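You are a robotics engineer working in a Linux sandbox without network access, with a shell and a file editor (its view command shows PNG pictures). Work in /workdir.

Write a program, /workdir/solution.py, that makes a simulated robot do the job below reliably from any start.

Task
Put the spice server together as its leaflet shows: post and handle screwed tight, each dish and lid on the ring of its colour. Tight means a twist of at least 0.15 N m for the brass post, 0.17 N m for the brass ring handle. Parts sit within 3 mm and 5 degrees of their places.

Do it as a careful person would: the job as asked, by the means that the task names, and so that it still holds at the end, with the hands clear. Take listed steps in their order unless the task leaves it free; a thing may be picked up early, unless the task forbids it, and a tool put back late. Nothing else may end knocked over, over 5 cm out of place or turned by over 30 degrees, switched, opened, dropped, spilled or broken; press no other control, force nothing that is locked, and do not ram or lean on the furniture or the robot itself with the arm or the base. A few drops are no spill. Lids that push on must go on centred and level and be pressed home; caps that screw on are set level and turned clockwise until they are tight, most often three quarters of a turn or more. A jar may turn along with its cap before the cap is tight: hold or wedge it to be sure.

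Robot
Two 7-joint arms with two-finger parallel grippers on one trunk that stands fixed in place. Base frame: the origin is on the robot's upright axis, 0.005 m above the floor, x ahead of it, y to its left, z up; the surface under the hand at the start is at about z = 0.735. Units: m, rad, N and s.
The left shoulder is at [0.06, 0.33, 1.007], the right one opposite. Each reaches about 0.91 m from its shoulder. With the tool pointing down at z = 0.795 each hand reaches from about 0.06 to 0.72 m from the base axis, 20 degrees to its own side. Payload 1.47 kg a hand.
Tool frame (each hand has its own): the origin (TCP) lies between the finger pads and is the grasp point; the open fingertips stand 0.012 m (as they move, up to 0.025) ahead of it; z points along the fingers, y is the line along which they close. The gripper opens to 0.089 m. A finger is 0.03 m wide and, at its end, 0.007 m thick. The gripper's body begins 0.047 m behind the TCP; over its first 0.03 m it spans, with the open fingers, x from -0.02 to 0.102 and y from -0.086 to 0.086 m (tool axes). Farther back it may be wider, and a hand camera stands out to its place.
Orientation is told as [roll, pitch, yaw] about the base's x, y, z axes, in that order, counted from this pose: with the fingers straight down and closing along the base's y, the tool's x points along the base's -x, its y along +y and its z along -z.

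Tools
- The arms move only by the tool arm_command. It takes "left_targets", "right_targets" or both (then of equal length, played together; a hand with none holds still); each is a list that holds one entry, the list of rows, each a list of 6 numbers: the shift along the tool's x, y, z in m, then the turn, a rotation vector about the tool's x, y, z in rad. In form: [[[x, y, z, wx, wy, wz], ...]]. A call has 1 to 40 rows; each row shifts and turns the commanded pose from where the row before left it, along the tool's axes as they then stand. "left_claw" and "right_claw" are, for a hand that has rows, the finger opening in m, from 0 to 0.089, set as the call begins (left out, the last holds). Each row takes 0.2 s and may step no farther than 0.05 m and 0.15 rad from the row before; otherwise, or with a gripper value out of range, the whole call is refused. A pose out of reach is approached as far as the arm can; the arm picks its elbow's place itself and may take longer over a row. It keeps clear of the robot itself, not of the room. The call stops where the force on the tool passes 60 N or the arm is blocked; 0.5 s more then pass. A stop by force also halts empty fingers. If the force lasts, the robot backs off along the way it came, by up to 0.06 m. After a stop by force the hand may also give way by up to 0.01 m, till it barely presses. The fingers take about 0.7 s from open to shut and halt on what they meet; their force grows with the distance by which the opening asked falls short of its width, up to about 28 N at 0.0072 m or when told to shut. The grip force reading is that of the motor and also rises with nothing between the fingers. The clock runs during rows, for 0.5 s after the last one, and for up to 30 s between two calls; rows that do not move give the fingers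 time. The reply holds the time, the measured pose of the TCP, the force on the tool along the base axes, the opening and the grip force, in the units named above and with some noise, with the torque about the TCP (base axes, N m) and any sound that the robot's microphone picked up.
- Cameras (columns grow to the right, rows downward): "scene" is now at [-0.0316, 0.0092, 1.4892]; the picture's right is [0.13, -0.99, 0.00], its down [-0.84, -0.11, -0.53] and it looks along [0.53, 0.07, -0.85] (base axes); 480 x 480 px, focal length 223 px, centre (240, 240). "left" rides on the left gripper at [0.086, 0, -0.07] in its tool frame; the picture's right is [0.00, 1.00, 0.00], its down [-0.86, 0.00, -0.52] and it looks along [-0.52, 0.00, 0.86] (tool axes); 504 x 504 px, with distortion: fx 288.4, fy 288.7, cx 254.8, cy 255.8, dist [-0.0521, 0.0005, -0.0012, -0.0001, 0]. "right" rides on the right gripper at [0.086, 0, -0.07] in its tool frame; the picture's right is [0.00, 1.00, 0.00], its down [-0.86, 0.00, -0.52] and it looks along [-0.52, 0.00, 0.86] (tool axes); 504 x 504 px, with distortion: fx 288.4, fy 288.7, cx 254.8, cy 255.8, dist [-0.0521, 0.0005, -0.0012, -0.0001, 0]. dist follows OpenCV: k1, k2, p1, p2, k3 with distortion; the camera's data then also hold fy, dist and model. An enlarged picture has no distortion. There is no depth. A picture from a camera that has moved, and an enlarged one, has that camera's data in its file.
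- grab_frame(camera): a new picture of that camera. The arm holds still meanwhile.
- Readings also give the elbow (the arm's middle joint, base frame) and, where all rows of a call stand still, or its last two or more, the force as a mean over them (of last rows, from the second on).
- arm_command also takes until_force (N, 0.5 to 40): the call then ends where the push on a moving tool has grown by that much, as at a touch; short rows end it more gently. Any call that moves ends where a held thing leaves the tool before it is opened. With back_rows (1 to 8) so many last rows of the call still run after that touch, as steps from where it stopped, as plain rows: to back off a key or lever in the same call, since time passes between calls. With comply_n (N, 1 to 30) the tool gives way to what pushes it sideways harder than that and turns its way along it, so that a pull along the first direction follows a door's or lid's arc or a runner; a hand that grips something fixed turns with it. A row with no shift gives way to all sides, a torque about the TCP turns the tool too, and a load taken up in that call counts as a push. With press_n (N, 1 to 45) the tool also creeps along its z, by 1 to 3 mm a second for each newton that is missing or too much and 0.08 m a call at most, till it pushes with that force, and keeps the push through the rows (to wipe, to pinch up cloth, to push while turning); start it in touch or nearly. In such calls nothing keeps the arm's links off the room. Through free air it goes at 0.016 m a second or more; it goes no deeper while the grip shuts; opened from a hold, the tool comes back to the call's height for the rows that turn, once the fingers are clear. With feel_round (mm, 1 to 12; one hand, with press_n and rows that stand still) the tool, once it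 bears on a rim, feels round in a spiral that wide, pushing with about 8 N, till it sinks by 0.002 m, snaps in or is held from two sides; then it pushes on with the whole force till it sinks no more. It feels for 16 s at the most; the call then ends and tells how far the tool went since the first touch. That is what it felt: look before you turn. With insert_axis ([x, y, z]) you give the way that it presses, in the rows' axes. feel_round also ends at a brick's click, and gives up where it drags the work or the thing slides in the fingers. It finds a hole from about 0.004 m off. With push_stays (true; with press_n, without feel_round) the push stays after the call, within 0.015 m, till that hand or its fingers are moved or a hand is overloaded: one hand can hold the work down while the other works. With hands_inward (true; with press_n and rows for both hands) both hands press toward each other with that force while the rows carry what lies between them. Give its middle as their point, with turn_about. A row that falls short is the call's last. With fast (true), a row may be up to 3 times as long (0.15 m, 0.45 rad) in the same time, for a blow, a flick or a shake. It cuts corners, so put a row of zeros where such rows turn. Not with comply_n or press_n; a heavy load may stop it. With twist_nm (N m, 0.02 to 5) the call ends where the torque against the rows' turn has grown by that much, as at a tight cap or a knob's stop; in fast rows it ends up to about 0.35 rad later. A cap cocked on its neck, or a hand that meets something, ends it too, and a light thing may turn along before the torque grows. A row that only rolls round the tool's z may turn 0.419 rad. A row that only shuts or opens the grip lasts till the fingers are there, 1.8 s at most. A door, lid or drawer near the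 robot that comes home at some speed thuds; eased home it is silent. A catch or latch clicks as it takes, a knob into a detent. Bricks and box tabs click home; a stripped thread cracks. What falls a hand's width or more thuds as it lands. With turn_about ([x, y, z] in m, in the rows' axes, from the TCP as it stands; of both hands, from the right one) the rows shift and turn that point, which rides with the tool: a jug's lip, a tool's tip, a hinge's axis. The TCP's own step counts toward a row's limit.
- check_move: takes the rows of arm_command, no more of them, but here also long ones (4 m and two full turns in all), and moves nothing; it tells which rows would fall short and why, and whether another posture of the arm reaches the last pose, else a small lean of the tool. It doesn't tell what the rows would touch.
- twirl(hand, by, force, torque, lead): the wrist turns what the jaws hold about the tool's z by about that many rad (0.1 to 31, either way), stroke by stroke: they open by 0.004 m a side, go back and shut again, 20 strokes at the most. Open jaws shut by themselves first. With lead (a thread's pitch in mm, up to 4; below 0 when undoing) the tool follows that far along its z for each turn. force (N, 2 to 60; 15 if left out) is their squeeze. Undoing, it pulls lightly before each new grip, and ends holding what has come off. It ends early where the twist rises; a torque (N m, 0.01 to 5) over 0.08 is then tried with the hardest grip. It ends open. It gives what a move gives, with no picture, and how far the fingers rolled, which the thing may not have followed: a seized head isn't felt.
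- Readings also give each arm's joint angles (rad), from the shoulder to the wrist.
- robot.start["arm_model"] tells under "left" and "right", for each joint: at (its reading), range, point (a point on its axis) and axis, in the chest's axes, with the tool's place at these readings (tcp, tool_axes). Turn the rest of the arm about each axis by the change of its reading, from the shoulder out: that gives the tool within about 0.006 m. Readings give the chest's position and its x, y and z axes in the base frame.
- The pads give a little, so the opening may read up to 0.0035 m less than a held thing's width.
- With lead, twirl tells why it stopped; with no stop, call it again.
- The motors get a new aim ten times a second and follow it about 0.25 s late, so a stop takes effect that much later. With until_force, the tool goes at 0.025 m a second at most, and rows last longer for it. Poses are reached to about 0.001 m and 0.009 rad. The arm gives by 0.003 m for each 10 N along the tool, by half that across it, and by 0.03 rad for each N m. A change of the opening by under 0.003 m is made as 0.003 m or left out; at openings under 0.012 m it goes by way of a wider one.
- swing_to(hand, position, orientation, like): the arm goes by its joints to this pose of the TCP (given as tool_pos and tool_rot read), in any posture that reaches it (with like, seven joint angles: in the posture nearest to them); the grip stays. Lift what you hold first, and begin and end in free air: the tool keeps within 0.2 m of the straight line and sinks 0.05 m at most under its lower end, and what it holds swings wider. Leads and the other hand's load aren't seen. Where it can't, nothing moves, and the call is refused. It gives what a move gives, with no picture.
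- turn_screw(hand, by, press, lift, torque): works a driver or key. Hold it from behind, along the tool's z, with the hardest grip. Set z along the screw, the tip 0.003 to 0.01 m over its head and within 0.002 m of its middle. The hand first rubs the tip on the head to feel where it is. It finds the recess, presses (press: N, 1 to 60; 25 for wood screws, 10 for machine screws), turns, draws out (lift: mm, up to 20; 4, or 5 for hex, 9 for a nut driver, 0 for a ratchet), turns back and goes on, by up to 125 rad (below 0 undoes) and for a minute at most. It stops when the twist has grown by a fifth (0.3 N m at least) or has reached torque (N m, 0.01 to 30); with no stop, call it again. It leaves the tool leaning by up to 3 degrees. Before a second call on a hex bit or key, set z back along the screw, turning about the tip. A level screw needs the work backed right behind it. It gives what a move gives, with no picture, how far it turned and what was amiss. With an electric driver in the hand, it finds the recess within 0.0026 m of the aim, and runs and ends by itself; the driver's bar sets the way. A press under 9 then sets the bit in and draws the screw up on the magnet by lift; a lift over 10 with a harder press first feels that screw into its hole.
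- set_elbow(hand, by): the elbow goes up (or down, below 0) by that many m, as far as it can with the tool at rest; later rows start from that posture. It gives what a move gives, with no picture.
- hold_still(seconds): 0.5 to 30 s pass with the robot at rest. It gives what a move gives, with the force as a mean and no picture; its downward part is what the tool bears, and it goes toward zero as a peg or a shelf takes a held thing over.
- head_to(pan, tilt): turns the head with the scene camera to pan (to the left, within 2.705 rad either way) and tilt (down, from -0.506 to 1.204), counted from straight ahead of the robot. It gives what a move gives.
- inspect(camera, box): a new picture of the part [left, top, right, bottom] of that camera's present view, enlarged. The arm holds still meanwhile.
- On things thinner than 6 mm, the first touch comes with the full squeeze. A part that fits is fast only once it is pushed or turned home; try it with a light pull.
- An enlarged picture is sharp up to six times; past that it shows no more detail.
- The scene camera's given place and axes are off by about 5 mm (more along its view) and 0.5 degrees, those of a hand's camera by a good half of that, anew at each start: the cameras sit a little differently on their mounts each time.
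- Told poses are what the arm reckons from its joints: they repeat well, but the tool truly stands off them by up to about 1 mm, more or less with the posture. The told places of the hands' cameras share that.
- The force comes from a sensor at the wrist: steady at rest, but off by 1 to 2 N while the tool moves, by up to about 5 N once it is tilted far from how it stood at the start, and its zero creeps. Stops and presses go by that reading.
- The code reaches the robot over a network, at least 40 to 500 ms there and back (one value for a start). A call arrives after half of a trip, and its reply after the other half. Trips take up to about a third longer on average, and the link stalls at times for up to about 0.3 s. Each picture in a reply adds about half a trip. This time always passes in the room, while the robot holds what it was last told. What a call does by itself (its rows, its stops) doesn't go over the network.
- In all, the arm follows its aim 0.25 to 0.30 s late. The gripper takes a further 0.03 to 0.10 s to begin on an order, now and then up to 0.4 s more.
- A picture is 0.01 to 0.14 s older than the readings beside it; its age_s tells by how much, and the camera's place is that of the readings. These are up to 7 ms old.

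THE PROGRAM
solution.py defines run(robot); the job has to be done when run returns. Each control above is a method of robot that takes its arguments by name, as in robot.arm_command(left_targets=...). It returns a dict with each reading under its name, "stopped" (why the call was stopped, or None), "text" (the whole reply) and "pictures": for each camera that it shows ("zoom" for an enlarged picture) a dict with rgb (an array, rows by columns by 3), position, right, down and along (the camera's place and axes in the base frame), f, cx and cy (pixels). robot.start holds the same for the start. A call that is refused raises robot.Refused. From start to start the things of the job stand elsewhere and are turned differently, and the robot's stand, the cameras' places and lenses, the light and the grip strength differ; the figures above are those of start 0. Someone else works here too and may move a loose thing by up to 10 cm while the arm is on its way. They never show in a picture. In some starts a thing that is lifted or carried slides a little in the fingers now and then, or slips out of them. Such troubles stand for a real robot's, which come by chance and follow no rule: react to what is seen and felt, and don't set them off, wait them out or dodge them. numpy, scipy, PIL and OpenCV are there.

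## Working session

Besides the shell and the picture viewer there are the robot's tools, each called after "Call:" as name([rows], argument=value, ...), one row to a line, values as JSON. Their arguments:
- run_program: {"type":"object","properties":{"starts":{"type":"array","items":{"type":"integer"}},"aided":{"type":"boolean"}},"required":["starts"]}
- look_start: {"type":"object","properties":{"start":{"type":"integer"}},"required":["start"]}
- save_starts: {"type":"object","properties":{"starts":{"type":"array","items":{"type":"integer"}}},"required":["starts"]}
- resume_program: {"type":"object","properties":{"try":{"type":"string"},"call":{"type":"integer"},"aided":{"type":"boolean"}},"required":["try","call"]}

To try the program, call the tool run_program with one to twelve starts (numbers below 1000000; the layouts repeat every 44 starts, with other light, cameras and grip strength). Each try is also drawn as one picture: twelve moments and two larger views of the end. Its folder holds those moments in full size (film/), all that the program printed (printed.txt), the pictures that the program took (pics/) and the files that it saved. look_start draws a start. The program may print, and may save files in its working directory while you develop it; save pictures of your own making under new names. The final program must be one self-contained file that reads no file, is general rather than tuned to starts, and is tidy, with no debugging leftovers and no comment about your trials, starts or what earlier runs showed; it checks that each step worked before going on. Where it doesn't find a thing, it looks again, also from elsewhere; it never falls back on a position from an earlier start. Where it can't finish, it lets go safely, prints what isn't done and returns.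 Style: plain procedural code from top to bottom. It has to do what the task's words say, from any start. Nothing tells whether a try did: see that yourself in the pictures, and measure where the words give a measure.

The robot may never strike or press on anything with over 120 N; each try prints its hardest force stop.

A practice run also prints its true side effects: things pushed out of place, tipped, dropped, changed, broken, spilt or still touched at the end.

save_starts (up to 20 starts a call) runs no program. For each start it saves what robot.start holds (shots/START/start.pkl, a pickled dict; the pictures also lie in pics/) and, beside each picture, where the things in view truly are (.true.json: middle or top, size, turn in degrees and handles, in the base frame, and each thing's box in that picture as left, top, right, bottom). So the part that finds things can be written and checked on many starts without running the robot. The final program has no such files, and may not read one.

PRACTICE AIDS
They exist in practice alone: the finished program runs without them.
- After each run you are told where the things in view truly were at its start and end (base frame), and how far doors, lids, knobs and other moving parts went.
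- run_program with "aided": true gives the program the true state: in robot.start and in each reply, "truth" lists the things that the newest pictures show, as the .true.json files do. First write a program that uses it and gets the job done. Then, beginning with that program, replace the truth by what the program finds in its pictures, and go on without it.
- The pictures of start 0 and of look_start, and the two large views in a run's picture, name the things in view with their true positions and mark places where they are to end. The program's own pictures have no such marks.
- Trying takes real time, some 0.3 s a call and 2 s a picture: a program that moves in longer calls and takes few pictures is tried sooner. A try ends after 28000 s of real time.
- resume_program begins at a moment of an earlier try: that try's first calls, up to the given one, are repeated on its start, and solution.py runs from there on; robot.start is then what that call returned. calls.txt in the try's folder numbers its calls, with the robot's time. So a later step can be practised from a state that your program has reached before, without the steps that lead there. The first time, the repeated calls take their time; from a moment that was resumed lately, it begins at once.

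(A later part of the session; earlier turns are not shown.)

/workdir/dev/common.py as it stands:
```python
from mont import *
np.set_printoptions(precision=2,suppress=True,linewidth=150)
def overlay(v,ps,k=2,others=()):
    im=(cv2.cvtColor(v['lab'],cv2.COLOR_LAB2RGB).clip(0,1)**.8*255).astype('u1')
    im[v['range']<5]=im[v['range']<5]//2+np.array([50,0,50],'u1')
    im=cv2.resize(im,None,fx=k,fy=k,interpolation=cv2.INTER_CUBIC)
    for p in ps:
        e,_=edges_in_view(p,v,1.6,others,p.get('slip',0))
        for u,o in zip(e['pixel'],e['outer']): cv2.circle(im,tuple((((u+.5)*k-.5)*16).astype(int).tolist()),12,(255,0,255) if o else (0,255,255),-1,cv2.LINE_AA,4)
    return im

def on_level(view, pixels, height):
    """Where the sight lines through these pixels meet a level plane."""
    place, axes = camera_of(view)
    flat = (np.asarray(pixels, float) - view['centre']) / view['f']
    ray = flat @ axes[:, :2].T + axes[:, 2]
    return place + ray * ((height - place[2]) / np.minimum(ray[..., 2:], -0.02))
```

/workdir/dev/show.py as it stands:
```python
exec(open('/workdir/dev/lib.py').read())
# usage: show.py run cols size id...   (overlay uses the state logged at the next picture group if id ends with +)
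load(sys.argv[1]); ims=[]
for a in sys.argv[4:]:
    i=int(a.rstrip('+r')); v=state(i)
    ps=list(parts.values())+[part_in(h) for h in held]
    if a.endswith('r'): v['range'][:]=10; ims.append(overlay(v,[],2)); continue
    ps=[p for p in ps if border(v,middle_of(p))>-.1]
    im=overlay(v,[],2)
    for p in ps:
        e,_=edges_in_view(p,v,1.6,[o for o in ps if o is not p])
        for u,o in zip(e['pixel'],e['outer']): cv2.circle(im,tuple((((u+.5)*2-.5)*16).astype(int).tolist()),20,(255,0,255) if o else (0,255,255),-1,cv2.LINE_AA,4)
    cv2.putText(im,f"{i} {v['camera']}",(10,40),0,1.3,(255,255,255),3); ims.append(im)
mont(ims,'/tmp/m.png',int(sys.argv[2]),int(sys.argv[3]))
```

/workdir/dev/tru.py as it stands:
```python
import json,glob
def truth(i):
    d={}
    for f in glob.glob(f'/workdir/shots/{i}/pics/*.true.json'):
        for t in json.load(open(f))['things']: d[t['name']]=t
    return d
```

```bash
cd /workdir && python3 dev/show.py 051_start5046 4 360 82 83 93 122
```

```text
(no output)
```

View /tmp/m.png

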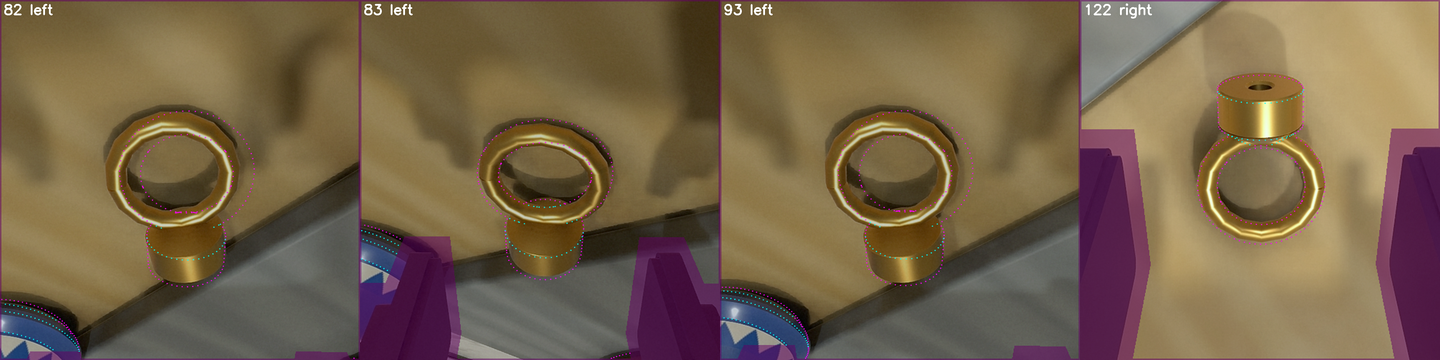

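```bash
cd /workdir && ls dev src && wc -l src/* solution.py && diff -r src dev/src_final3
```

```text
dev:
all.txt
backup_024.py
base.py
cands.py
common.py
crop.py
dry.py
drypin.py
ends.py
exp.py
final.py
final_v1.py
final_v2.py
final_v3.py
groups.py
hand.py
kin.py
lg.sh
lib.py
lint.py
logpics.py
m.png
m2.png
meas.py
meas2.py
meas3.py
meas4.py
meas5.py
meas6.py
meas7.py
mk.sh
mk2.sh
mksurv.py
mont.py
monte.py
pics.py
right.py
shapes0.py
show.py
spread.py
src_final1
src_final2
src_final3
stats.py
sub.py
surv
t.py
t1.py
t2.py
t3.py
t4.py
t5.py
t6.py
t7.py
tboard.py
tru.py
tsearch.py
turns.sh
v14.py
views.pkl
why.py
x_drift.py
x_inject.py
x_meas.py
x_probe.py
x_short.py
x_topple.py
x_torque.py
yaw.py

src:
a_head.py
b_shapes.py
c_fit.py
d_hand.py
e_arm.py
f_move.py
g_find.py
h_search.py
i_look.py
j_plan.py
k_carry.py
l_screw.py
m_run.py
    87 src/a_head.py
   156 src/b_shapes.py
   224 src/c_fit.py
    60 src/d_hand.py
   150 src/e_arm.py
   231 src/f_move.py
    94 src/g_find.py
   168 src/h_search.py
   159 src/i_look.py
   168 src/j_plan.py
   200 src/k_carry.py
   182 src/l_screw.py
    78 src/m_run.py
  1929 solution.py
  3886 total
diff -r src/a_head.py dev/src_final3/a_head.py
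24,28c24,28
< now = {}          # the robot's latest readings
< world = {}        # what has been measured of the place: size of the set, heights, board, leaflet
< parts = {}        # name -> part, for everything whose place is known
< mounted = []      # names of the parts that sit in their places on the stand
< tight = []        # names of the parts that are screwed tight
---
> now = {}      # the robot's latest readings
> world = {}    # what has been measured of the place: size of the set, heights, board, leaflet
> parts = {}    # name -> part, for everything whose place is known
> mounted = []  # names of the parts that sit in their places on the stand
> tight = []    # names of the parts that are screwed tight
30,31d29
< just_seen = []    # names of untouched parts that a close-up has shown since the last survey
< misses = []       # name and place, for each time that a close-up did not show the part that was expected
diff -r src/h_search.py dev/src_final3/h_search.py
121c121
<     """Fits a part again in enlarged pictures, which join the views. It ranks lower where it has been missed."""
---
>     """Fits a part again in enlarged pictures, which join the views."""
130,132c130
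<     sure = sureness(found, near) * could_rest(found)
<     missed = sum(key == name and length(place - middle_of(found)) < 0.02 for key, place in misses)
<     return dict(found, sure=sure, rank=sure * 0.8 ** missed * (sure > 0.6 * SURE))
---
>     return dict(found, sure=sureness(found, near) * could_rest(found))
137c135
<     best = dict(rank=0.0)
---
>     best = dict(sure=0.0)
145,146c143,144
<                 best = max(best, look_closer(robot, name, found, views), key=lambda part: part['rank'])
<         if best['rank'] > SURE:
---
>                 best = max(best, look_closer(robot, name, found, views), key=lambda part: part['sure'])
>         if best['sure'] > SURE:
165c163
<         if found['rank'] > 0:
---
>         if found['sure'] > 0.6 * SURE:
diff -r src/i_look.py dev/src_final3/i_look.py
117,118c117
<     names = [name for name in ORDER if name not in fixed + names_held() + just_seen]
<     just_seen.clear()
---
>     names = [name for name in ORDER if name not in fixed + names_held()]
155d153
<         misses.append((name, middle_of(part)))
diff -r src/k_carry.py dev/src_final3/k_carry.py
37d36
<             just_seen.append(name)
```

```bash
cd /workdir && cat src/c_fit.py
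```

```text
# ---------------------------------------------------------------- fitting shapes to pictures

# paint: hue and its tolerance in degrees, least saturation
PAINTS = {'yellow': (40, 15, 0.5), 'green': (126, 48, 0.24), 'blue': (222, 32, 0.23), 'brass': (38, 15, 0.46),
          'clay': (18, 16, 0.35), 'cedar': (18, 15, 0.35), 'paprika': (3, 16, 0.5), 'cumin': (38, 18, 0.35)}
SPICES = {'yellow': 'paprika', 'green': 'cumin', 'blue': 'white'}

BOARD_TINT = np.array([1.01, 1.03, 0.96])    # the grey board's red, green and blue

mounts = {camera: np.zeros(6) for camera in CAMERAS}    # shift and turn of each camera on its mount
gains = {camera: np.ones(3) for camera in CAMERAS}      # its white balance


def make_view(picture, camera, solids):
    """A picture with its camera's place, its colours, and how far each pixel sees before these solids."""
    rgb = np.minimum(picture['rgb'] * gains[camera] / 255, 1).astype(np.float32)
    axes = np.array([picture['right'], picture['down'], picture['along']]).T
    view = dict(camera=camera, told=np.array(picture['position'], float), axes=turn_of(vector_of(axes)),
                f=picture['f'], centre=np.array([picture['cx'], picture['cy']]) - 0.5,
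                lab=cv2.cvtColor(rgb, cv2.COLOR_RGB2LAB),
                hsv=cv2.cvtColor(cv2.GaussianBlur(rgb, (0, 0), 0.7), cv2.COLOR_RGB2HSV),
                range=np.zeros(rgb.shape[:2], np.float32))
    view['range'][2:-2, 2:-2] = 10
    for corners in solids:
        pixels, depth = project(view, corners)
        if depth.min() > 0.01:
            cover = np.full_like(view['range'], 10)
            cv2.fillConvexPoly(cover, cv2.convexHull(np.round(pixels).astype(np.int32)), depth.min())
            view['range'] = np.minimum(view['range'], cover)
    return view


def camera_of(view):
    mount = mounts[view['camera']]
    return view['told'] + view['axes'] @ mount[:3], view['axes'] @ turn_of(mount[3:])


def project(view, points):
    place, axes = camera_of(view)
    local = (points - place) @ axes
    depth = np.maximum(local[..., 2], 0.005)
    return local[..., :2] / depth[..., None] * view['f'] + view['centre'], depth


def pixels_at(image, pixels):
    at = np.clip(pixels + 0.5, 0, np.array(image.shape[1::-1]) - 1).astype(int)
    return image[at[..., 1], at[..., 0]]


def paint_match(hsv, paint):
    """How well colours match a paint, from 0 to 1."""
    if paint == 'white':
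        return np.clip((0.4 - hsv[..., 1]) / 0.1, 0, 1)
    hue, tolerance, least = PAINTS[paint]
    off = abs((hsv[..., 0] - hue + 180) % 360 - 180) / tolerance
    return (np.clip(2.5 - 2 * off, 0, 1) * np.clip(0.5 + (hsv[..., 1] - least) / 0.16, 0, 1)
            * np.clip(hsv[..., 2] * 20 - 0.6, 0, 1))


def paints_match(view, part, pixels, paints):
    """How well each row of pixels shows the paint that the part has there."""
    hsv, colour = pixels_at(view['hsv'], pixels), part.get('colour')
    match = np.zeros(pixels.shape[:-1])
    for paint in np.unique(paints):
        own = {'glaze': [colour], 'band': [colour, 'white'], 'spice': [SPICES.get(colour)]}.get(paint, [paint])
        match[paints == paint] = np.max([share * paint_match(hsv[paints == paint], one)
                                         for share, one in zip((1, 0.5), own)], 0)
    return match


def edges_in_view(part, view, spacing, others=(), slip=0.0):
    """A part's edge points with their pixels and the pixel direction across them."""
    place, axes = camera_of(view)
    edges = shape_edges(part['kind'], to_part(part, place), spacing)
    point = to_world(part, edges['point'])
    pixel, depth = project(view, point + slip)
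    normal = unit(project(view, point + slip + 1e-4 * edges['across'] @ part['R'].T)[0] - pixel)
    slant = np.sum(normal * (pixel - view['centre']), 1) / view['f']
    edges.update(at=point, pixel=pixel, normal=normal, density=view['f'] / depth,
                 gradient=normal @ axes[:, :2].T - slant[:, None] * axes[:, 2])
    seen = in_sight(view, point, others)
    return {key: value[seen] for key, value in edges.items()}, max(1, edges['outer'].sum())


def in_sight(view, points, others):
    """Which points are in the picture, and hidden neither by the robot nor by one of these parts."""
    pixels, depth = project(view, points)
    seen = pixels_at(view['range'], pixels) > depth
    sight = unit(camera_of(view)[0] - points)
    for other in others:
        seen &= ~rays_hit(other['kind'], to_part(other, points + 0.001 * sight), sight @ other['R'])
    return seen


def coat(part, views, others):
    """The share of a part's visible, lit surface that shows its paints."""
    point, area, paint = shape_surface(part['kind'])
    point, area = to_world(part, point), area @ part['R'].T
    matching, total = 0.0, 1e-9
    for view in views:
        pixels = project(view, point)[0]
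        shown = np.maximum(0, np.sum(area * unit(camera_of(view)[0] - point), 1))
        shown *= in_sight(view, point, [part, *others])
        shown *= np.clip(12 * pixels_at(view['hsv'], pixels)[:, 2] - 0.7, 0.05, 1)
        matching += shown @ paints_match(view, part, pixels, paint)
        total += shown.sum()
    return matching / total


def find_edges(view, part, edges, reach):
    """Searches across each model edge for the picture's edge: its offset in m and a weight."""
    density = np.median(edges['density'])
    step = max(reach * density / 10, 0.3)
    gap = max(1, round(1.0 / step))
    inset = max(2, round(max(1.3, 0.0007 * density) / step))
    steps = np.arange(-10 - max(gap, inset), 11 + max(gap, inset))
    line = edges['pixel'][:, None] + edges['normal'][:, None] * (steps * step)[:, None]
    smooth = cv2.GaussianBlur(view['lab'], (0, 0), max(0.6, 0.5 * step))
    colour = cv2.remap(smooth, line.astype(np.float32), None, cv2.INTER_LINEAR, borderMode=cv2.BORDER_REPLICATE)
    at = np.flatnonzero(abs(steps) <= 10)
    strength = length((colour[:, at + gap] - colour[:, at - gap]) * [0.6, 1, 1])
    match = paints_match(view, part, line, edges['paint'])
    belongs = np.where(edges['outer'][:, None], (0.15 + match[:, at - inset]) * (1 - 0.6 * match[:, at + inset]), 0.5)
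    before, here, after = strength[:, :-2], strength[:, 1:-1], strength[:, 2:]
    weight = (here >= before) * (here >= after) * here ** 2 / (here ** 2 + 12) * belongs[:, 1:-1]
    weight *= pixels_at(view['range'], line[:, at[1:-1]]) > view['f'] / edges['density'][:, None]
    best = np.arange(len(line)), np.argmax(weight * here ** 0.3 * np.exp(-(np.arange(-9, 10) / 11) ** 2), 1)
    fine = (after[best] - before[best]) / np.maximum(2 * (2 * here[best] - before[best] - after[best]), 1e-6)
    return (best[1] - 9 + np.clip(fine, -0.5, 0.5)) * step / edges['density'], weight[best]


def slack_of(view, point):
    """The ways in which a view may be off at a point, scaled by how far: most along its line of sight."""
    sight = point - view['told']
    across = view.get('slack', 0.0004 + 0.003 * length(sight) ** 2)
    return across * np.eye(3) + 0.005 * np.outer(sight, unit(sight))


def fit(part, views, reach=0.006, others=(), standing=False, calibrate=False):
    """Moves a part until its edges lie on those in the views; a standing one only slides and turns.

    The share of its outline that does so is its 'score', that of all its edges its 'match'.
    The set's size and height and the cameras' mounts can be fitted along with it.
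    """
    part = dict(part)
    slacks = np.reshape([slack_of(view, part['p']) for view in views], (-1, 3, 3))
    errors = np.zeros((len(views), 3, 1))
    spacing = 3.0 if part['kind'] == 'stand' else 1.6
    freedom = [0.01, 0.01, 0.01 * (calibrate or not standing), 0.1 * (not standing), 0.1 * (not standing), 0.1,
               *np.multiply(calibrate, [0.03] + [0.003, 0.003, 0.005, 0.006, 0.006, 0.006] * 3), *[1] * errors.size]
    stiffness = np.maximum(freedom, 1e-8) ** -2.0
    for _ in range(30):
        pivot, slips = middle_of(part), (slacks @ errors)[..., 0]
        rows, offsets, weights, matches, shares = [], [], [], [], np.zeros((len(views), 2))
        for k, view in enumerate(views):
            edges, total = edges_in_view(part, view, spacing, others, slips[k])
            if edges['outer'].sum() < min(0.2 * total, 25):
                continue
            offset, weight = find_edges(view, part, edges, reach)
            blur = 0.0002 + 0.4 / edges['density']
            matches.append((abs(offset) < 1.6 * blur) * np.minimum(1, weight / 0.25))
            shares[k] = matches[-1][edges['outer']].sum() / total, edges['outer'].sum() / total
            place, axes = camera_of(view)
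            gradient, arm = edges['gradient'], edges['at'] - pivot
            row = np.zeros((len(offset), len(freedom)))
            row[:, :7] = np.column_stack([gradient, np.cross(arm, gradient), np.sum(arm * gradient, 1)])
            i = 7 + 6 * CAMERAS.index(view['camera'])
            row[:, i:i + 6] = -np.hstack([gradient @ axes, np.cross(edges['at'] - place, gradient) @ axes])
            row[:, 25 + 3 * k:28 + 3 * k] = gradient @ slacks[k]
            rows.append(row)
            offsets.append(offset)
            weights.append(weight * (edges['outer'] | (reach < 0.0025)) / (2.5 * blur) ** 2)
        if not rows:
            return dict(part, score=0.0, match=0.0, coat=0.0, seen=0.0, slips=slips, shares=shares[:, 0])
        rows, offsets, weights = map(np.concatenate, (rows, offsets, weights))
        present = np.concatenate([np.zeros(7), *(calibrate * mounts[camera] for camera in CAMERAS), errors.ravel()])
        change = np.zeros(len(present))
        for width in (0.8, 0.5, 0.35, 0.3):
            trust = weights / (1 + ((offsets - rows @ change) / (width * max(reach, 0.0013))) ** 2) ** 2
            change = np.linalg.solve((rows.T * trust) @ rows + np.diag(stiffness),
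                                     (rows.T * trust) @ offsets - stiffness * present)
        turn = turn_of(change[3:6])
        if len(SHAPES[part['kind']]) == 1:
            turn = shortest_turn(part['R'][:, 2], turn @ part['R'][:, 2])
        part['p'] = pivot + change[:3] + turn @ (part['p'] - pivot) * (1 + change[6])
        part['R'] = turn @ part['R']
        errors += change[25:].reshape(errors.shape)
        if calibrate:
            world['mm'] *= 1 + change[6]
            for camera, shift in zip(CAMERAS, change[7:25].reshape(3, 6)):
                mounts[camera] += shift
        settled = abs(rows @ change).max() < 0.15 * reach
        if settled and reach <= 0.001:
            break
        reach = max(0.001, reach * (0.6 if settled else 0.9))
    good, seen = np.sum(shares, 0)
    return dict(part, score=good / seen, match=np.concatenate(matches).mean(), coat=coat(part, views, others),
                seen=seen, slips=(slacks @ errors)[..., 0], shares=shares[:, 0])


def fit_nearby(part, views, reach, others, standing=False):
    """Fits a part where it is thought to be; while that fits badly, also from poses within reach of there."""
    best, middle = fit(part, views, 0.002, others, standing), middle_of(part)
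    for jolt in (0, 1, 1, 1, 1, 1, 1, 2, 2, 2):
        if best['match'] > (0.76 if jolt else 0.88):
            break
        shift = 0.4 * reach * jolt * chance.normal(size=3) * [1, 1, not standing]
        turn = turn_of(0.08 * jolt * chance.normal(size=3) * (not standing))
        found = fit(dict(part, p=middle + shift + turn @ (part['p'] - middle), R=turn @ part['R']),
                    views, reach, others, standing)
        doubt = 0.04 * jolt + 10 * length(found['p'] - best['p']) / max(found['seen'], 0.1)
        if found['match'] + found['score'] > best['match'] + best['score'] + doubt:
            best = found
    return best


def looks_right(part):
    return part['score'] > 0.35 and part['match'] * (0.4 + part['coat']) > (0.78 if part['kind'] in THREADS else 0.5)


def middle_of(part):
    return to_world(part, [0, 0, HEIGHTS[part['kind']] / 2])
```

```bash
cd /workdir && cat src/i_look.py && sed -n 1,75p src/k_carry.py
```

```text
# ---------------------------------------------------------------- looking

def halves():
    """The middles of the work place's left and right halves."""
    board = world.get('board', dict(p=TABLE_MIDDLE, R=np.eye(3)))
    return [board['p'] + board['R'] @ [0.02, side * 0.17, 0] for side in (1, -1)]


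def near_views(robot):
    """Pictures of the table from nearer by and from other sides. Something is amiss, so the hands stay high."""
    views, surveyed = [], world['surveyed']
    world['surveyed'] = False
    for hand, half in zip(HANDS, halves()):
        for shift in (-0.1, 0.12) * (hand not in held):
            target = half + [shift, 0, 0]
            q, _, cost = viewpoints(hand, target, 0.24)
            if len(q):
                travel(robot, hand, q[np.argmin(cost + chance.random(len(q)))])
                settle(robot)
                views.append(look(robot, hand, target, 0.3))
        park(robot, hand)
    world['surveyed'] = surveyed
    return views


def riders(stand):
    """The mounted parts, as they stand with the stand at this pose."""
    moved = {}
    for name, part in parts.items():
        if name in mounted:
            turn = stand['R'] @ parts['stand']['R'].T
            moved[name] = dict(part, p=stand['p'] + turn @ (part['p'] - parts['stand']['p']), R=turn @ part['R'])
    return moved


def move_stand(stand):
    parts.update(riders(stand), stand=stand)


def fit_stand(views, reach, calibrate):
    """Fits the stand where it was, else where it shows best."""
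    found = dict(score=0.0)
    if 'stand' in parts:
        found = fit(parts['stand'], views, reach, riders(parts['stand']).values(), True, calibrate)
    if found['score'] > 0.5:
        return found
    guess = guess_stand(views)
    return max(found, fit(guess, views, 0.015, riders(guess).values(), True, calibrate), key=lambda one: one['score'])


def locate_stand(robot, views, reach, calibrate=False):
    """Finds the stand in these views, or with more of them from elsewhere; what is built on it goes along."""
    found = fit_stand(views, reach, calibrate)
    if found['score'] < 0.35:
        found = fit_stand(views + near_views(robot), reach, calibrate)
    if found['score'] < 0.35:
        raise Trouble('the stand is not to be seen')
    move_stand(found)
    if calibrate:
        world['level'] = found['p'][2]


def close_views(robot, hand):
    """Pictures of the stand from two directions, each also with the hand rolled half round."""
    views, before = [], np.zeros(3)
    target = middle_of(parts['stand'])
    for distance in (0.23, 0.13):
        q, R, cost = viewpoints(hand, target, distance)
        rolled = q.copy()
        rolled[:, 6] -= np.pi * np.sign(q[:, 6])
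        order = np.argsort(cost + 3 * R[:, :, 2] @ before + 0.5 * abs(abs(q[:, 6]) - np.pi / 2))
        for k in order:
            if abs(rolled[k, 6]) < 2.7 and leg_clearance(hand, q[k], rolled[k]).min() > 0.025:
                for posture in sorted((q[k], rolled[k]), key=lambda posture: abs(posture - joints_of(hand))[6]):
                    travel(robot, hand, posture)
                    settle(robot)
                    views.append(look(robot, hand, target, 0.135))
                before = R[k, :, 2]
                break
    return views


def get_bearings(robot):
    """Finds the stand, and measures on it the set's size and how the cameras sit on their mounts."""
    world['mm'] = 0.001
    park_both(robot)
    settle(robot)
    wide = [look(robot, camera, TABLE_MIDDLE + [0.07, 0, 0], 0.4) for camera in CAMERAS]
    locate_stand(robot, wide, 0.015, calibrate=True)
    balance_colours(wide)
    measure_board(wide)
    measure_leaflet(wide)
    views = list(wide)
    for hand in HANDS:
        views += close_views(robot, hand)
        park(robot, hand)
    locate_stand(robot, views, 0.012, calibrate=True)
    measure_board(wide)
    measure_leaflet(wide)
    world['calibrated'] = True


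def stand_views(robot):
    return [look(robot, camera, middle_of(parts['stand']) + 0.04 * UP, 0.15) for camera in CAMERAS]


def survey(robot, doubted=None):
    """Draws both arms back and finds every part anew; one that is missing or doubted is looked for from nearer by."""
    park_both(robot)
    settle(robot)
    views = [look(robot, camera, half, 0.28) for camera in CAMERAS for half in halves()]
    locate_stand(robot, views, 0.006)
    if mounted:
        views += stand_views(robot)
    fixed = tight + [base_of(name) for name in ORDER if name in parts and base_of(name) in mounted
                     and length(parts[name]['p'] - seat_of(name)[0]) < 0.02]
    names = [name for name in ORDER if name not in fixed + names_held() + just_seen]
    just_seen.clear()
    find_parts(robot, names, views)
    if doubted in names and not in_place(doubted):
        parts.pop(doubted, None)
    if any(name not in parts or parts[name]['sure'] < 0.7 * SURE for name in names):
        find_parts(robot, names, views + near_views(robot))
    measure_board(views[:2 * len(CAMERAS)])
    world['surveyed'] = True
    mounted[:] = [name for name in ORDER if name in fixed or in_place(name)]


def seat_of(name):
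    """Where a part's foot belongs, and how far above that it first meets its seat."""
    colour, _, kind = name.rpartition(' ')
    seat, entry = SEATS[kind]
    return to_world(parts['stand'], RING_PLACES.get(colour, 0) + seat * UP), (entry - seat) * world['mm']


def base_of(name):
    """The part that this one goes on."""
    return 'post' if name == 'handle' else name.replace('lid', 'dish') if 'lid' in name else 'stand'


def in_place(name):
    """Whether a part sits in its seat; one with a thread may still stand high."""
    if name not in parts:
        return False
    seat, entry = seat_of(name)
    off = parts[name]['p'] - seat
    highest = entry - 0.001 if name in THREADS else 0.002
    return length(off[:2]) < 0.0027 and -0.003 < off[2] < highest and tilt_of(parts[name]) < np.radians(4)


def refit(name, part, views, reach, standing=False, before=()):
    found = fit_nearby(part, views, reach, others_of(name, part) + list(before), standing)
    print('    refit', name, *np.round([found[k] for k in ('score', 'match', 'coat', 'seen')], 2), np.round(1e3 * (found['p'] - part['p']), 1), round(np.degrees(length(vector_of(found['R'] @ part['R'].T))), 1), views[-1]['id'])
    if not looks_right(found):
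        misses.append((name, middle_of(part)))
        raise Trouble(f'the {name} is not where it was')
    return found


# ---------------------------------------------------------------- picking up and setting down

def close_up(robot, hand, part):
    return look(robot, hand, middle_of(part), 0.075 if part['kind'] == 'post' else 0.05)


def lift(robot, hand, height):
    move_freely(robot, hand, pose_of(hand)[0] + height * UP, step=0.008)


def lower(robot, hand, p, step=0.002):
    """Goes to a place until the tool meets something; tells how far above that place it ended."""
    move(robot, hand, p, step=step, until_force=4)
    return pose_of(hand)[0][2] - p[2]


def check_hold(hand, grip):
    if not -0.005 < width_of(hand) - grip['shut'] < 0.003:
        print('    width', width_of(hand), grip['shut'], now['text'][-200:])
        raise Trouble(f"the {grip['name']} is not in the fingers as it should be")


def pick_up(robot, hand, grip, hover):
    name = grip['name']
    park(robot, other_hand(hand))
    set_fingers(robot, hand, grip['open'])
    travel(robot, hand, hover)
    views = []
    for height in (0.025, 0.016):
        settle(robot)
        views.append(close_up(robot, hand, parts[name]))
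        parts[name] = refit(name, parts[name], views[-1:], 0.008)
        parts[name] = raised(refit(name, parts[name], views, 0.002), views[-1]['told'] - parts[name]['p'], 0.004)
        p, R = tool_for(grip, parts[name]['p'], parts[name]['R'])
        gap = clearance(hand, carried(hand_balls(grip['open']), p, R), skip=[name], floor=False)
        if gap < 0 or floor_gap(hand, grip, p, R) < -0.0025:
            just_seen.append(name)
            raise Trouble(f'there is no room for this grip on the {name}')
        move_freely(robot, hand, p + (pose_of(hand)[0] - p)[2] * way_in(R), R)
        if lower(robot, hand, p + height * way_in(R), 0.005) > 0.004:
            raise Trouble(f'the hand met something over the {name}')
    # on a part that lies low, the fingers go on until they feel the table, to get the deepest bite
    lies_low = to_world(parts[name], grip['height'] * UP)[2] - outside_of(parts[name])[:, 2].min() < 0.0095
    if lower(robot, hand, p - 0.003 * lies_low * way_in(R), 0.0012) > 0.003 + 0.003 * lies_low:
        raise Trouble(f'the hand met something beside the {name}')
    print('   down', lies_low, np.round((pose_of(hand)[0] - p) * 1e3, 1), bool(now['stopped']), np.round(now[hand + '_contact_force'], 1), round(1e3 * (carried(hand_balls(grip['open']), *pose_of(hand))[:, 2].min() - world['level']), 1))
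    if now['stopped'] or lies_low:
        lift(robot, hand, 0.0002 + max(0, fingertip(grip['shut']) - fingertip(grip['open'])) * -R[2, 2])
    set_fingers(robot, hand, 0)
    check_hold(hand, grip)
    held[hand] = dict(grip)
    note_grip(hand, parts.pop(name))
    lift(robot, hand, HOVER)
    sight_load(robot, hand, 0.008)


def sight_load(robot, hand, reach):
    """Measures how the part sits in the fingers."""
    settle(robot)
    check_hold(hand, held[hand])
    part = part_in(hand)
    note_grip(hand, refit(held[hand]['name'], part, [close_up(robot, hand, part)], reach))


def tied(views, part):
    """The views, each shifted to agree with a part that was fitted in it."""
    return [dict(view, told=view['told'] - slip, slack=0.00015) if share > 0.2 else view
            for view, slip, share in zip(views, part['slips'], part['shares'])]


def sight_seat(robot, hand):
    """Measures the held part against its seat, with all cameras; tells the seat's place."""
    settle(robot)
    check_hold(hand, held[hand])
    name, part = held[hand]['name'], part_in(hand)
```

```bash
cd /workdir && cat dev/lib.py && cat dev/show.py && grep -n -i "handle" runs/051_start5046/printed.txt | cut -c1-200 | head -60
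```

```text
import sys,glob,pickle,time
sys.path.insert(0,'/workdir/dev')
exec(''.join(open(f).read() for f in sorted(glob.glob('/workdir/src/[a-z]_*.py'))))
exec(open('/workdir/dev/common.py').read())
from tru import truth
def unview(e):
    return make_view(dict(e[0],rgb=cv2.imdecode(e[0]['rgb'],1)),e[1],robot_solids() if len(e)>4 else [])
def reset():
    world.clear(); parts.clear(); world.update(head=[-.03,.01,1.49],level=.75,mm=.001,surveyed=False); mounted.clear()
    for m in mounts.values(): m[:]=0
NAMES={'stand':'round cedar stand','post':'brass post','handle':'brass ring handle','yellow dish':'yellow paprika dish','green dish':'green cumin dish','blue dish':'blue salt dish','board':'grey wooden board',**{c+' lid':f'small {c} cone lid' for c in COLOURS}}
def true_fit(name,t,vs):
    fs=[]
    for tw in ([0] if t['tilt']<3 else np.arange(24)*np.pi/12 if name=='post' else np.arange(8)*np.pi/4):
        p=new_part(name,np.zeros(3),leaning(tw,np.radians(t['tilt']))); p['p']=t['centre']-middle_of(p); fs.append((likeness(p,vs,lattice(*[[-.003,0,.003]]*3,0)[:,:3]).max(),tw,p))
    return max((fit(p,vs,.006) for _,_,p in sorted(fs)[-3:]),key=lambda f:f['score'])
ALL=[c+' '+k for k in('lid','dish') for c in COLOURS]+['post','handle']
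import copy,re
def load(run):
    global LOG
    d=glob.glob(f'/workdir/runs/{run}')[0]; LOG=pickle.load(open(d+'/log.pkl','rb'))
    learn_arms(pickle.load(open(f"/workdir/shots/{int(d.split('start')[1])%44}/start.pkl",'rb'))); return LOG
def state(i):
    w,p,m,h,mo,ti,n=copy.deepcopy(LOG[i][4])
    for a,b in ((world,w),(parts,p),(mounts,m),(held,h),(now,n)): a.clear(); a.update(b)
    mounted[:]=mo; tight[:]=ti; world.setdefault('head',[-.03,.01,1.49])
    if 'gains' in w: gains.update(w['gains'])
    v=unview(LOG[i]); v['id']=i; return v
def axis_off(a,b): return round(float(np.degrees(np.arccos(min(1,a['R'][:,2]@b['R'][:,2])))),2)
def surv(s):
    """first survey of a start: (6 views, all survey views, parts found)"""
    global LOG
    LOG=pickle.load(open(f'/workdir/dev/surv/{s}.pkl','rb')); learn_arms(pickle.load(open(f"/workdir/shots/{int(s)%44}/start.pkl",'rb')))
    k=[i for i,e in enumerate(LOG) if e[4][0].get('calibrated')][0]
    for g in gains.values(): g[:]=1
    if 'gains' not in LOG[-1][4][0]: w=[state(i) for i in range(3)]; state(k); balance_colours(w)
    found=copy.deepcopy(LOG[-1][4][1]); al=[state(i) for i in range(k,len(LOG)-1)]; state(k+6)
    return al[:6],al,found
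SURV=sorted(int(f.split('/')[-1][:-4]) for f in glob.glob('/workdir/dev/surv/*.pkl'))
exec(open('/workdir/dev/lib.py').read())
# usage: show.py run cols size id...   (overlay uses the state logged at the next picture group if id ends with +)
load(sys.argv[1]); ims=[]
for a in sys.argv[4:]:
    i=int(a.rstrip('+r')); v=state(i)
    ps=list(parts.values())+[part_in(h) for h in held]
    if a.endswith('r'): v['range'][:]=10; ims.append(overlay(v,[],2)); continue
    ps=[p for p in ps if border(v,middle_of(p))>-.1]
    im=overlay(v,[],2)
    for p in ps:
        e,_=edges_in_view(p,v,1.6,[o for o in ps if o is not p])
        for u,o in zip(e['pixel'],e['outer']): cv2.circle(im,tuple((((u+.5)*2-.5)*16).astype(int).tolist()),20,(255,0,255) if o else (0,255,255),-1,cv2.LINE_AA,4)
    cv2.putText(im,f"{i} {v['camera']}",(10,40),0,1.3,(255,255,255),3); ims.append(im)
mont(ims,'/tmp/m.png',int(sys.argv[2]),int(sys.argv[3]))
1:Looking again: the handle is not in the fingers as it should be.
2:Looking again: the handle is not where it was.
```

```bash
cd /workdir && cat src/h_search.py | sed -n 60,170p
```

```text
    spots = grid[peaks]
    outside = np.max(on_board(spots), 0)
    merit = (shown / (0.1 + ndimage.uniform_filter(shown, (30, 30, 1))))[peaks]
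    merit /= 1 + (np.maximum(outside, 0) / 0.1) ** 2
    merit *= np.where(distance_to(parts['stand'], spots) < 0.008, 0.3, 1)
    local = (spots - world['leaflet']['p']) @ world['leaflet']['R']
    open_table = ((local[:, 2] > 0.012) | (abs(local[:, 0]) > 0.25)) & (outside < 0.2)
    return list(spots[open_table][np.argsort(-merit[open_table])])


def likeness(part, views, shifts):
    """For each shift of a part, how well its outline divides its paint from other colours."""
    total = np.zeros(len(shifts))
    for view in views:
        edges, count = edges_in_view(part, view, 4.5)
        edges = {key: value[edges['outer']] for key, value in edges.items()}
        moved = project(view, middle_of(part) + shifts)[0] - project(view, middle_of(part))[0]
        step = 0.002 * edges['normal'] * edges['density'][:, None]
        inner, outer = ((edges['pixel'] + side * step)[:, None] + moved for side in (-1, 1))
        contrast = length(pixels_at(view['lab'], inner) - pixels_at(view['lab'], outer))
        inside, outside = (paints_match(view, part, pixels, edges['paint']) for pixels in (inner, outer))
        total += np.sum(np.minimum(contrast / 15, 1) * inside * (1 - 0.6 * outside), 0) / count
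    return total / max(len(views), 1)


def guesses(name, views, spot, tilt):
    """The likeliest poses of a part that rests at a tilt with its thickest place near a spot."""
    rises = np.linspace(-BOARD_THICKNESS, 0, 3)
    if length((spot - parts['stand']['p'])[:2]) < 0.125:
        rises = np.append(np.arange(0, 0.04, 0.005), seat_of(name)[0][2] - world['level'] + np.array([0, 0.005]))
    shifts = lattice(*[0.003 * np.arange(-10, 11) if 'dish' in name else 0.003 * np.arange(-7, 8)] * 2, rises, 0)[:, :3]
    found = []
    count = 24 if name == 'handle' else 1 if tilt in (0, 180) else 48 if name == 'post' else 12
    for toward in np.arange(count) * 2 * np.pi / count:
        part = new_part(name, np.zeros(3), leaning(toward, np.radians(tilt)))
        part['p'] = spot - to_world(part, RESTS[part['kind']][0] * UP)
        part['p'][2] += world['level'] - outside_of(part)[:, 2].min()
        scores = likeness(part, views, shifts)
        found.append(dict(part, p=part['p'] + shifts[np.argmax(scores)], score=scores.max()))
    return [part for part in sorted(found, key=lambda part: -part['score'])[:2] if part['score'] > 0.25]


def outside_of(part):
    return carried(part_balls(part['kind']), part['p'], part['R'])[:, :3]


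def could_rest(part):
    """Whether a part lies on something, without being sunk into it."""
    points = outside_of(part)
    height = points[:, 2].min() - world['level']
    gap = min(distance_to(other, points).min() for other in parts.values())
    return height > -BOARD_THICKNESS - 0.006 and gap > -0.004 and (height < 0.006 or gap < 0.009)


def sureness(part, views):
    """How much a fitted part looks like itself, from 0 to 1. Plain brass says less than a glaze does."""
    outline = np.sqrt(part['score'] * likeness(part, views, np.zeros((1, 3)))[0])
    return outline * part['coat'] * min(1, part['seen'] / 1.5) * (1 if part['colour'] else 0.82)


def look_closer(robot, name, part, views):
    """Fits a part again in enlarged pictures, which join the views. It ranks lower where it has been missed."""
    middle = middle_of(part)
    if all(length(view.get('close_on', 0) - middle) > 0.02 for view in views):
        views += [dict(look(robot, camera, middle, 0.08), close_on=middle) for camera in CAMERAS]
    near = best_views(views, middle)
    end_for_end = dict(part, p=to_world(part, 90 * UP), R=part['R'] * [1, -1, -1])
    poses = [part, end_for_end] if name == 'post' else [part]
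    found = max((fit_nearby(pose, near, 0.005, others_of(name, part)) for pose in poses), key=lambda one: one['match'])
    print('    closer', name, np.round(middle_of(found) * 1e3), round(np.degrees(tilt_of(found))), *np.round([part['sure'], sureness(found, near), found['score'], found['match'], found['coat'], found['seen']], 2), could_rest(found), near[-1]['id'])
    sure = sureness(found, near) * could_rest(found)
    missed = sum(key == name and length(place - middle_of(found)) < 0.02 for key, place in misses)
    return dict(found, sure=sure, rank=sure * 0.8 ** missed * (sure > 0.6 * SURE))


def search(robot, name, views, spots):
    """The best fit of a part in its seat, or at any of the spots that no other loose part takes up."""
    best = dict(rank=0.0)
    free = [spot for spot in spots if all(distance_to(parts[key], spot) > 0.01 for key in parts if key != 'stand')]
    for tilt, spot in [(0, seat_of(name)[0]), *product(RESTS[name.split()[-1]][1], free[:10])]:
        near = best_views(views, spot)
        for guess in guesses(name, near, spot, tilt):
            found = fit(guess, near, 0.006, others_of(name, guess), tilt == 0)
            found['sure'] = sureness(found, near) * could_rest(found)
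            if found['sure'] > 0.4 * SURE:
                best = max(best, look_closer(robot, name, found, views), key=lambda part: part['rank'])
        if best['rank'] > SURE:
            break
    return best


def find_parts(robot, names, views):
    """Fits each of these parts where it was, and searches the table for those that are not there."""
    for name in [name for name in names if name in parts]:
        part = parts[name]
        near = best_views(views, middle_of(part))
        parts[name] = found = fit_nearby(part, near, 0.005, others_of(name, part))
        found['sure'] = max(sureness(found, near), SURE * in_place(name) * looks_right(found))
        if found['sure'] < 0.7 * SURE or length(found['p'] - part['p']) > 0.005:
            del parts[name]
    spots = {}
    for name in sorted(set(names) - set(parts), key=lambda name: (' ' not in name, name)):
        paints = ['paprika', 'yellow'] if name == 'yellow dish' else name.split()[:-1] or ['brass']
        spots.update({paint: paint_spots(views, paint) for paint in paints if paint not in spots})
        found = search(robot, name, views, spots[paints[0]][:3 * len(paints) - 3] + spots[paints[-1]])
        if found['rank'] > 0:
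            parts[name] = found
```

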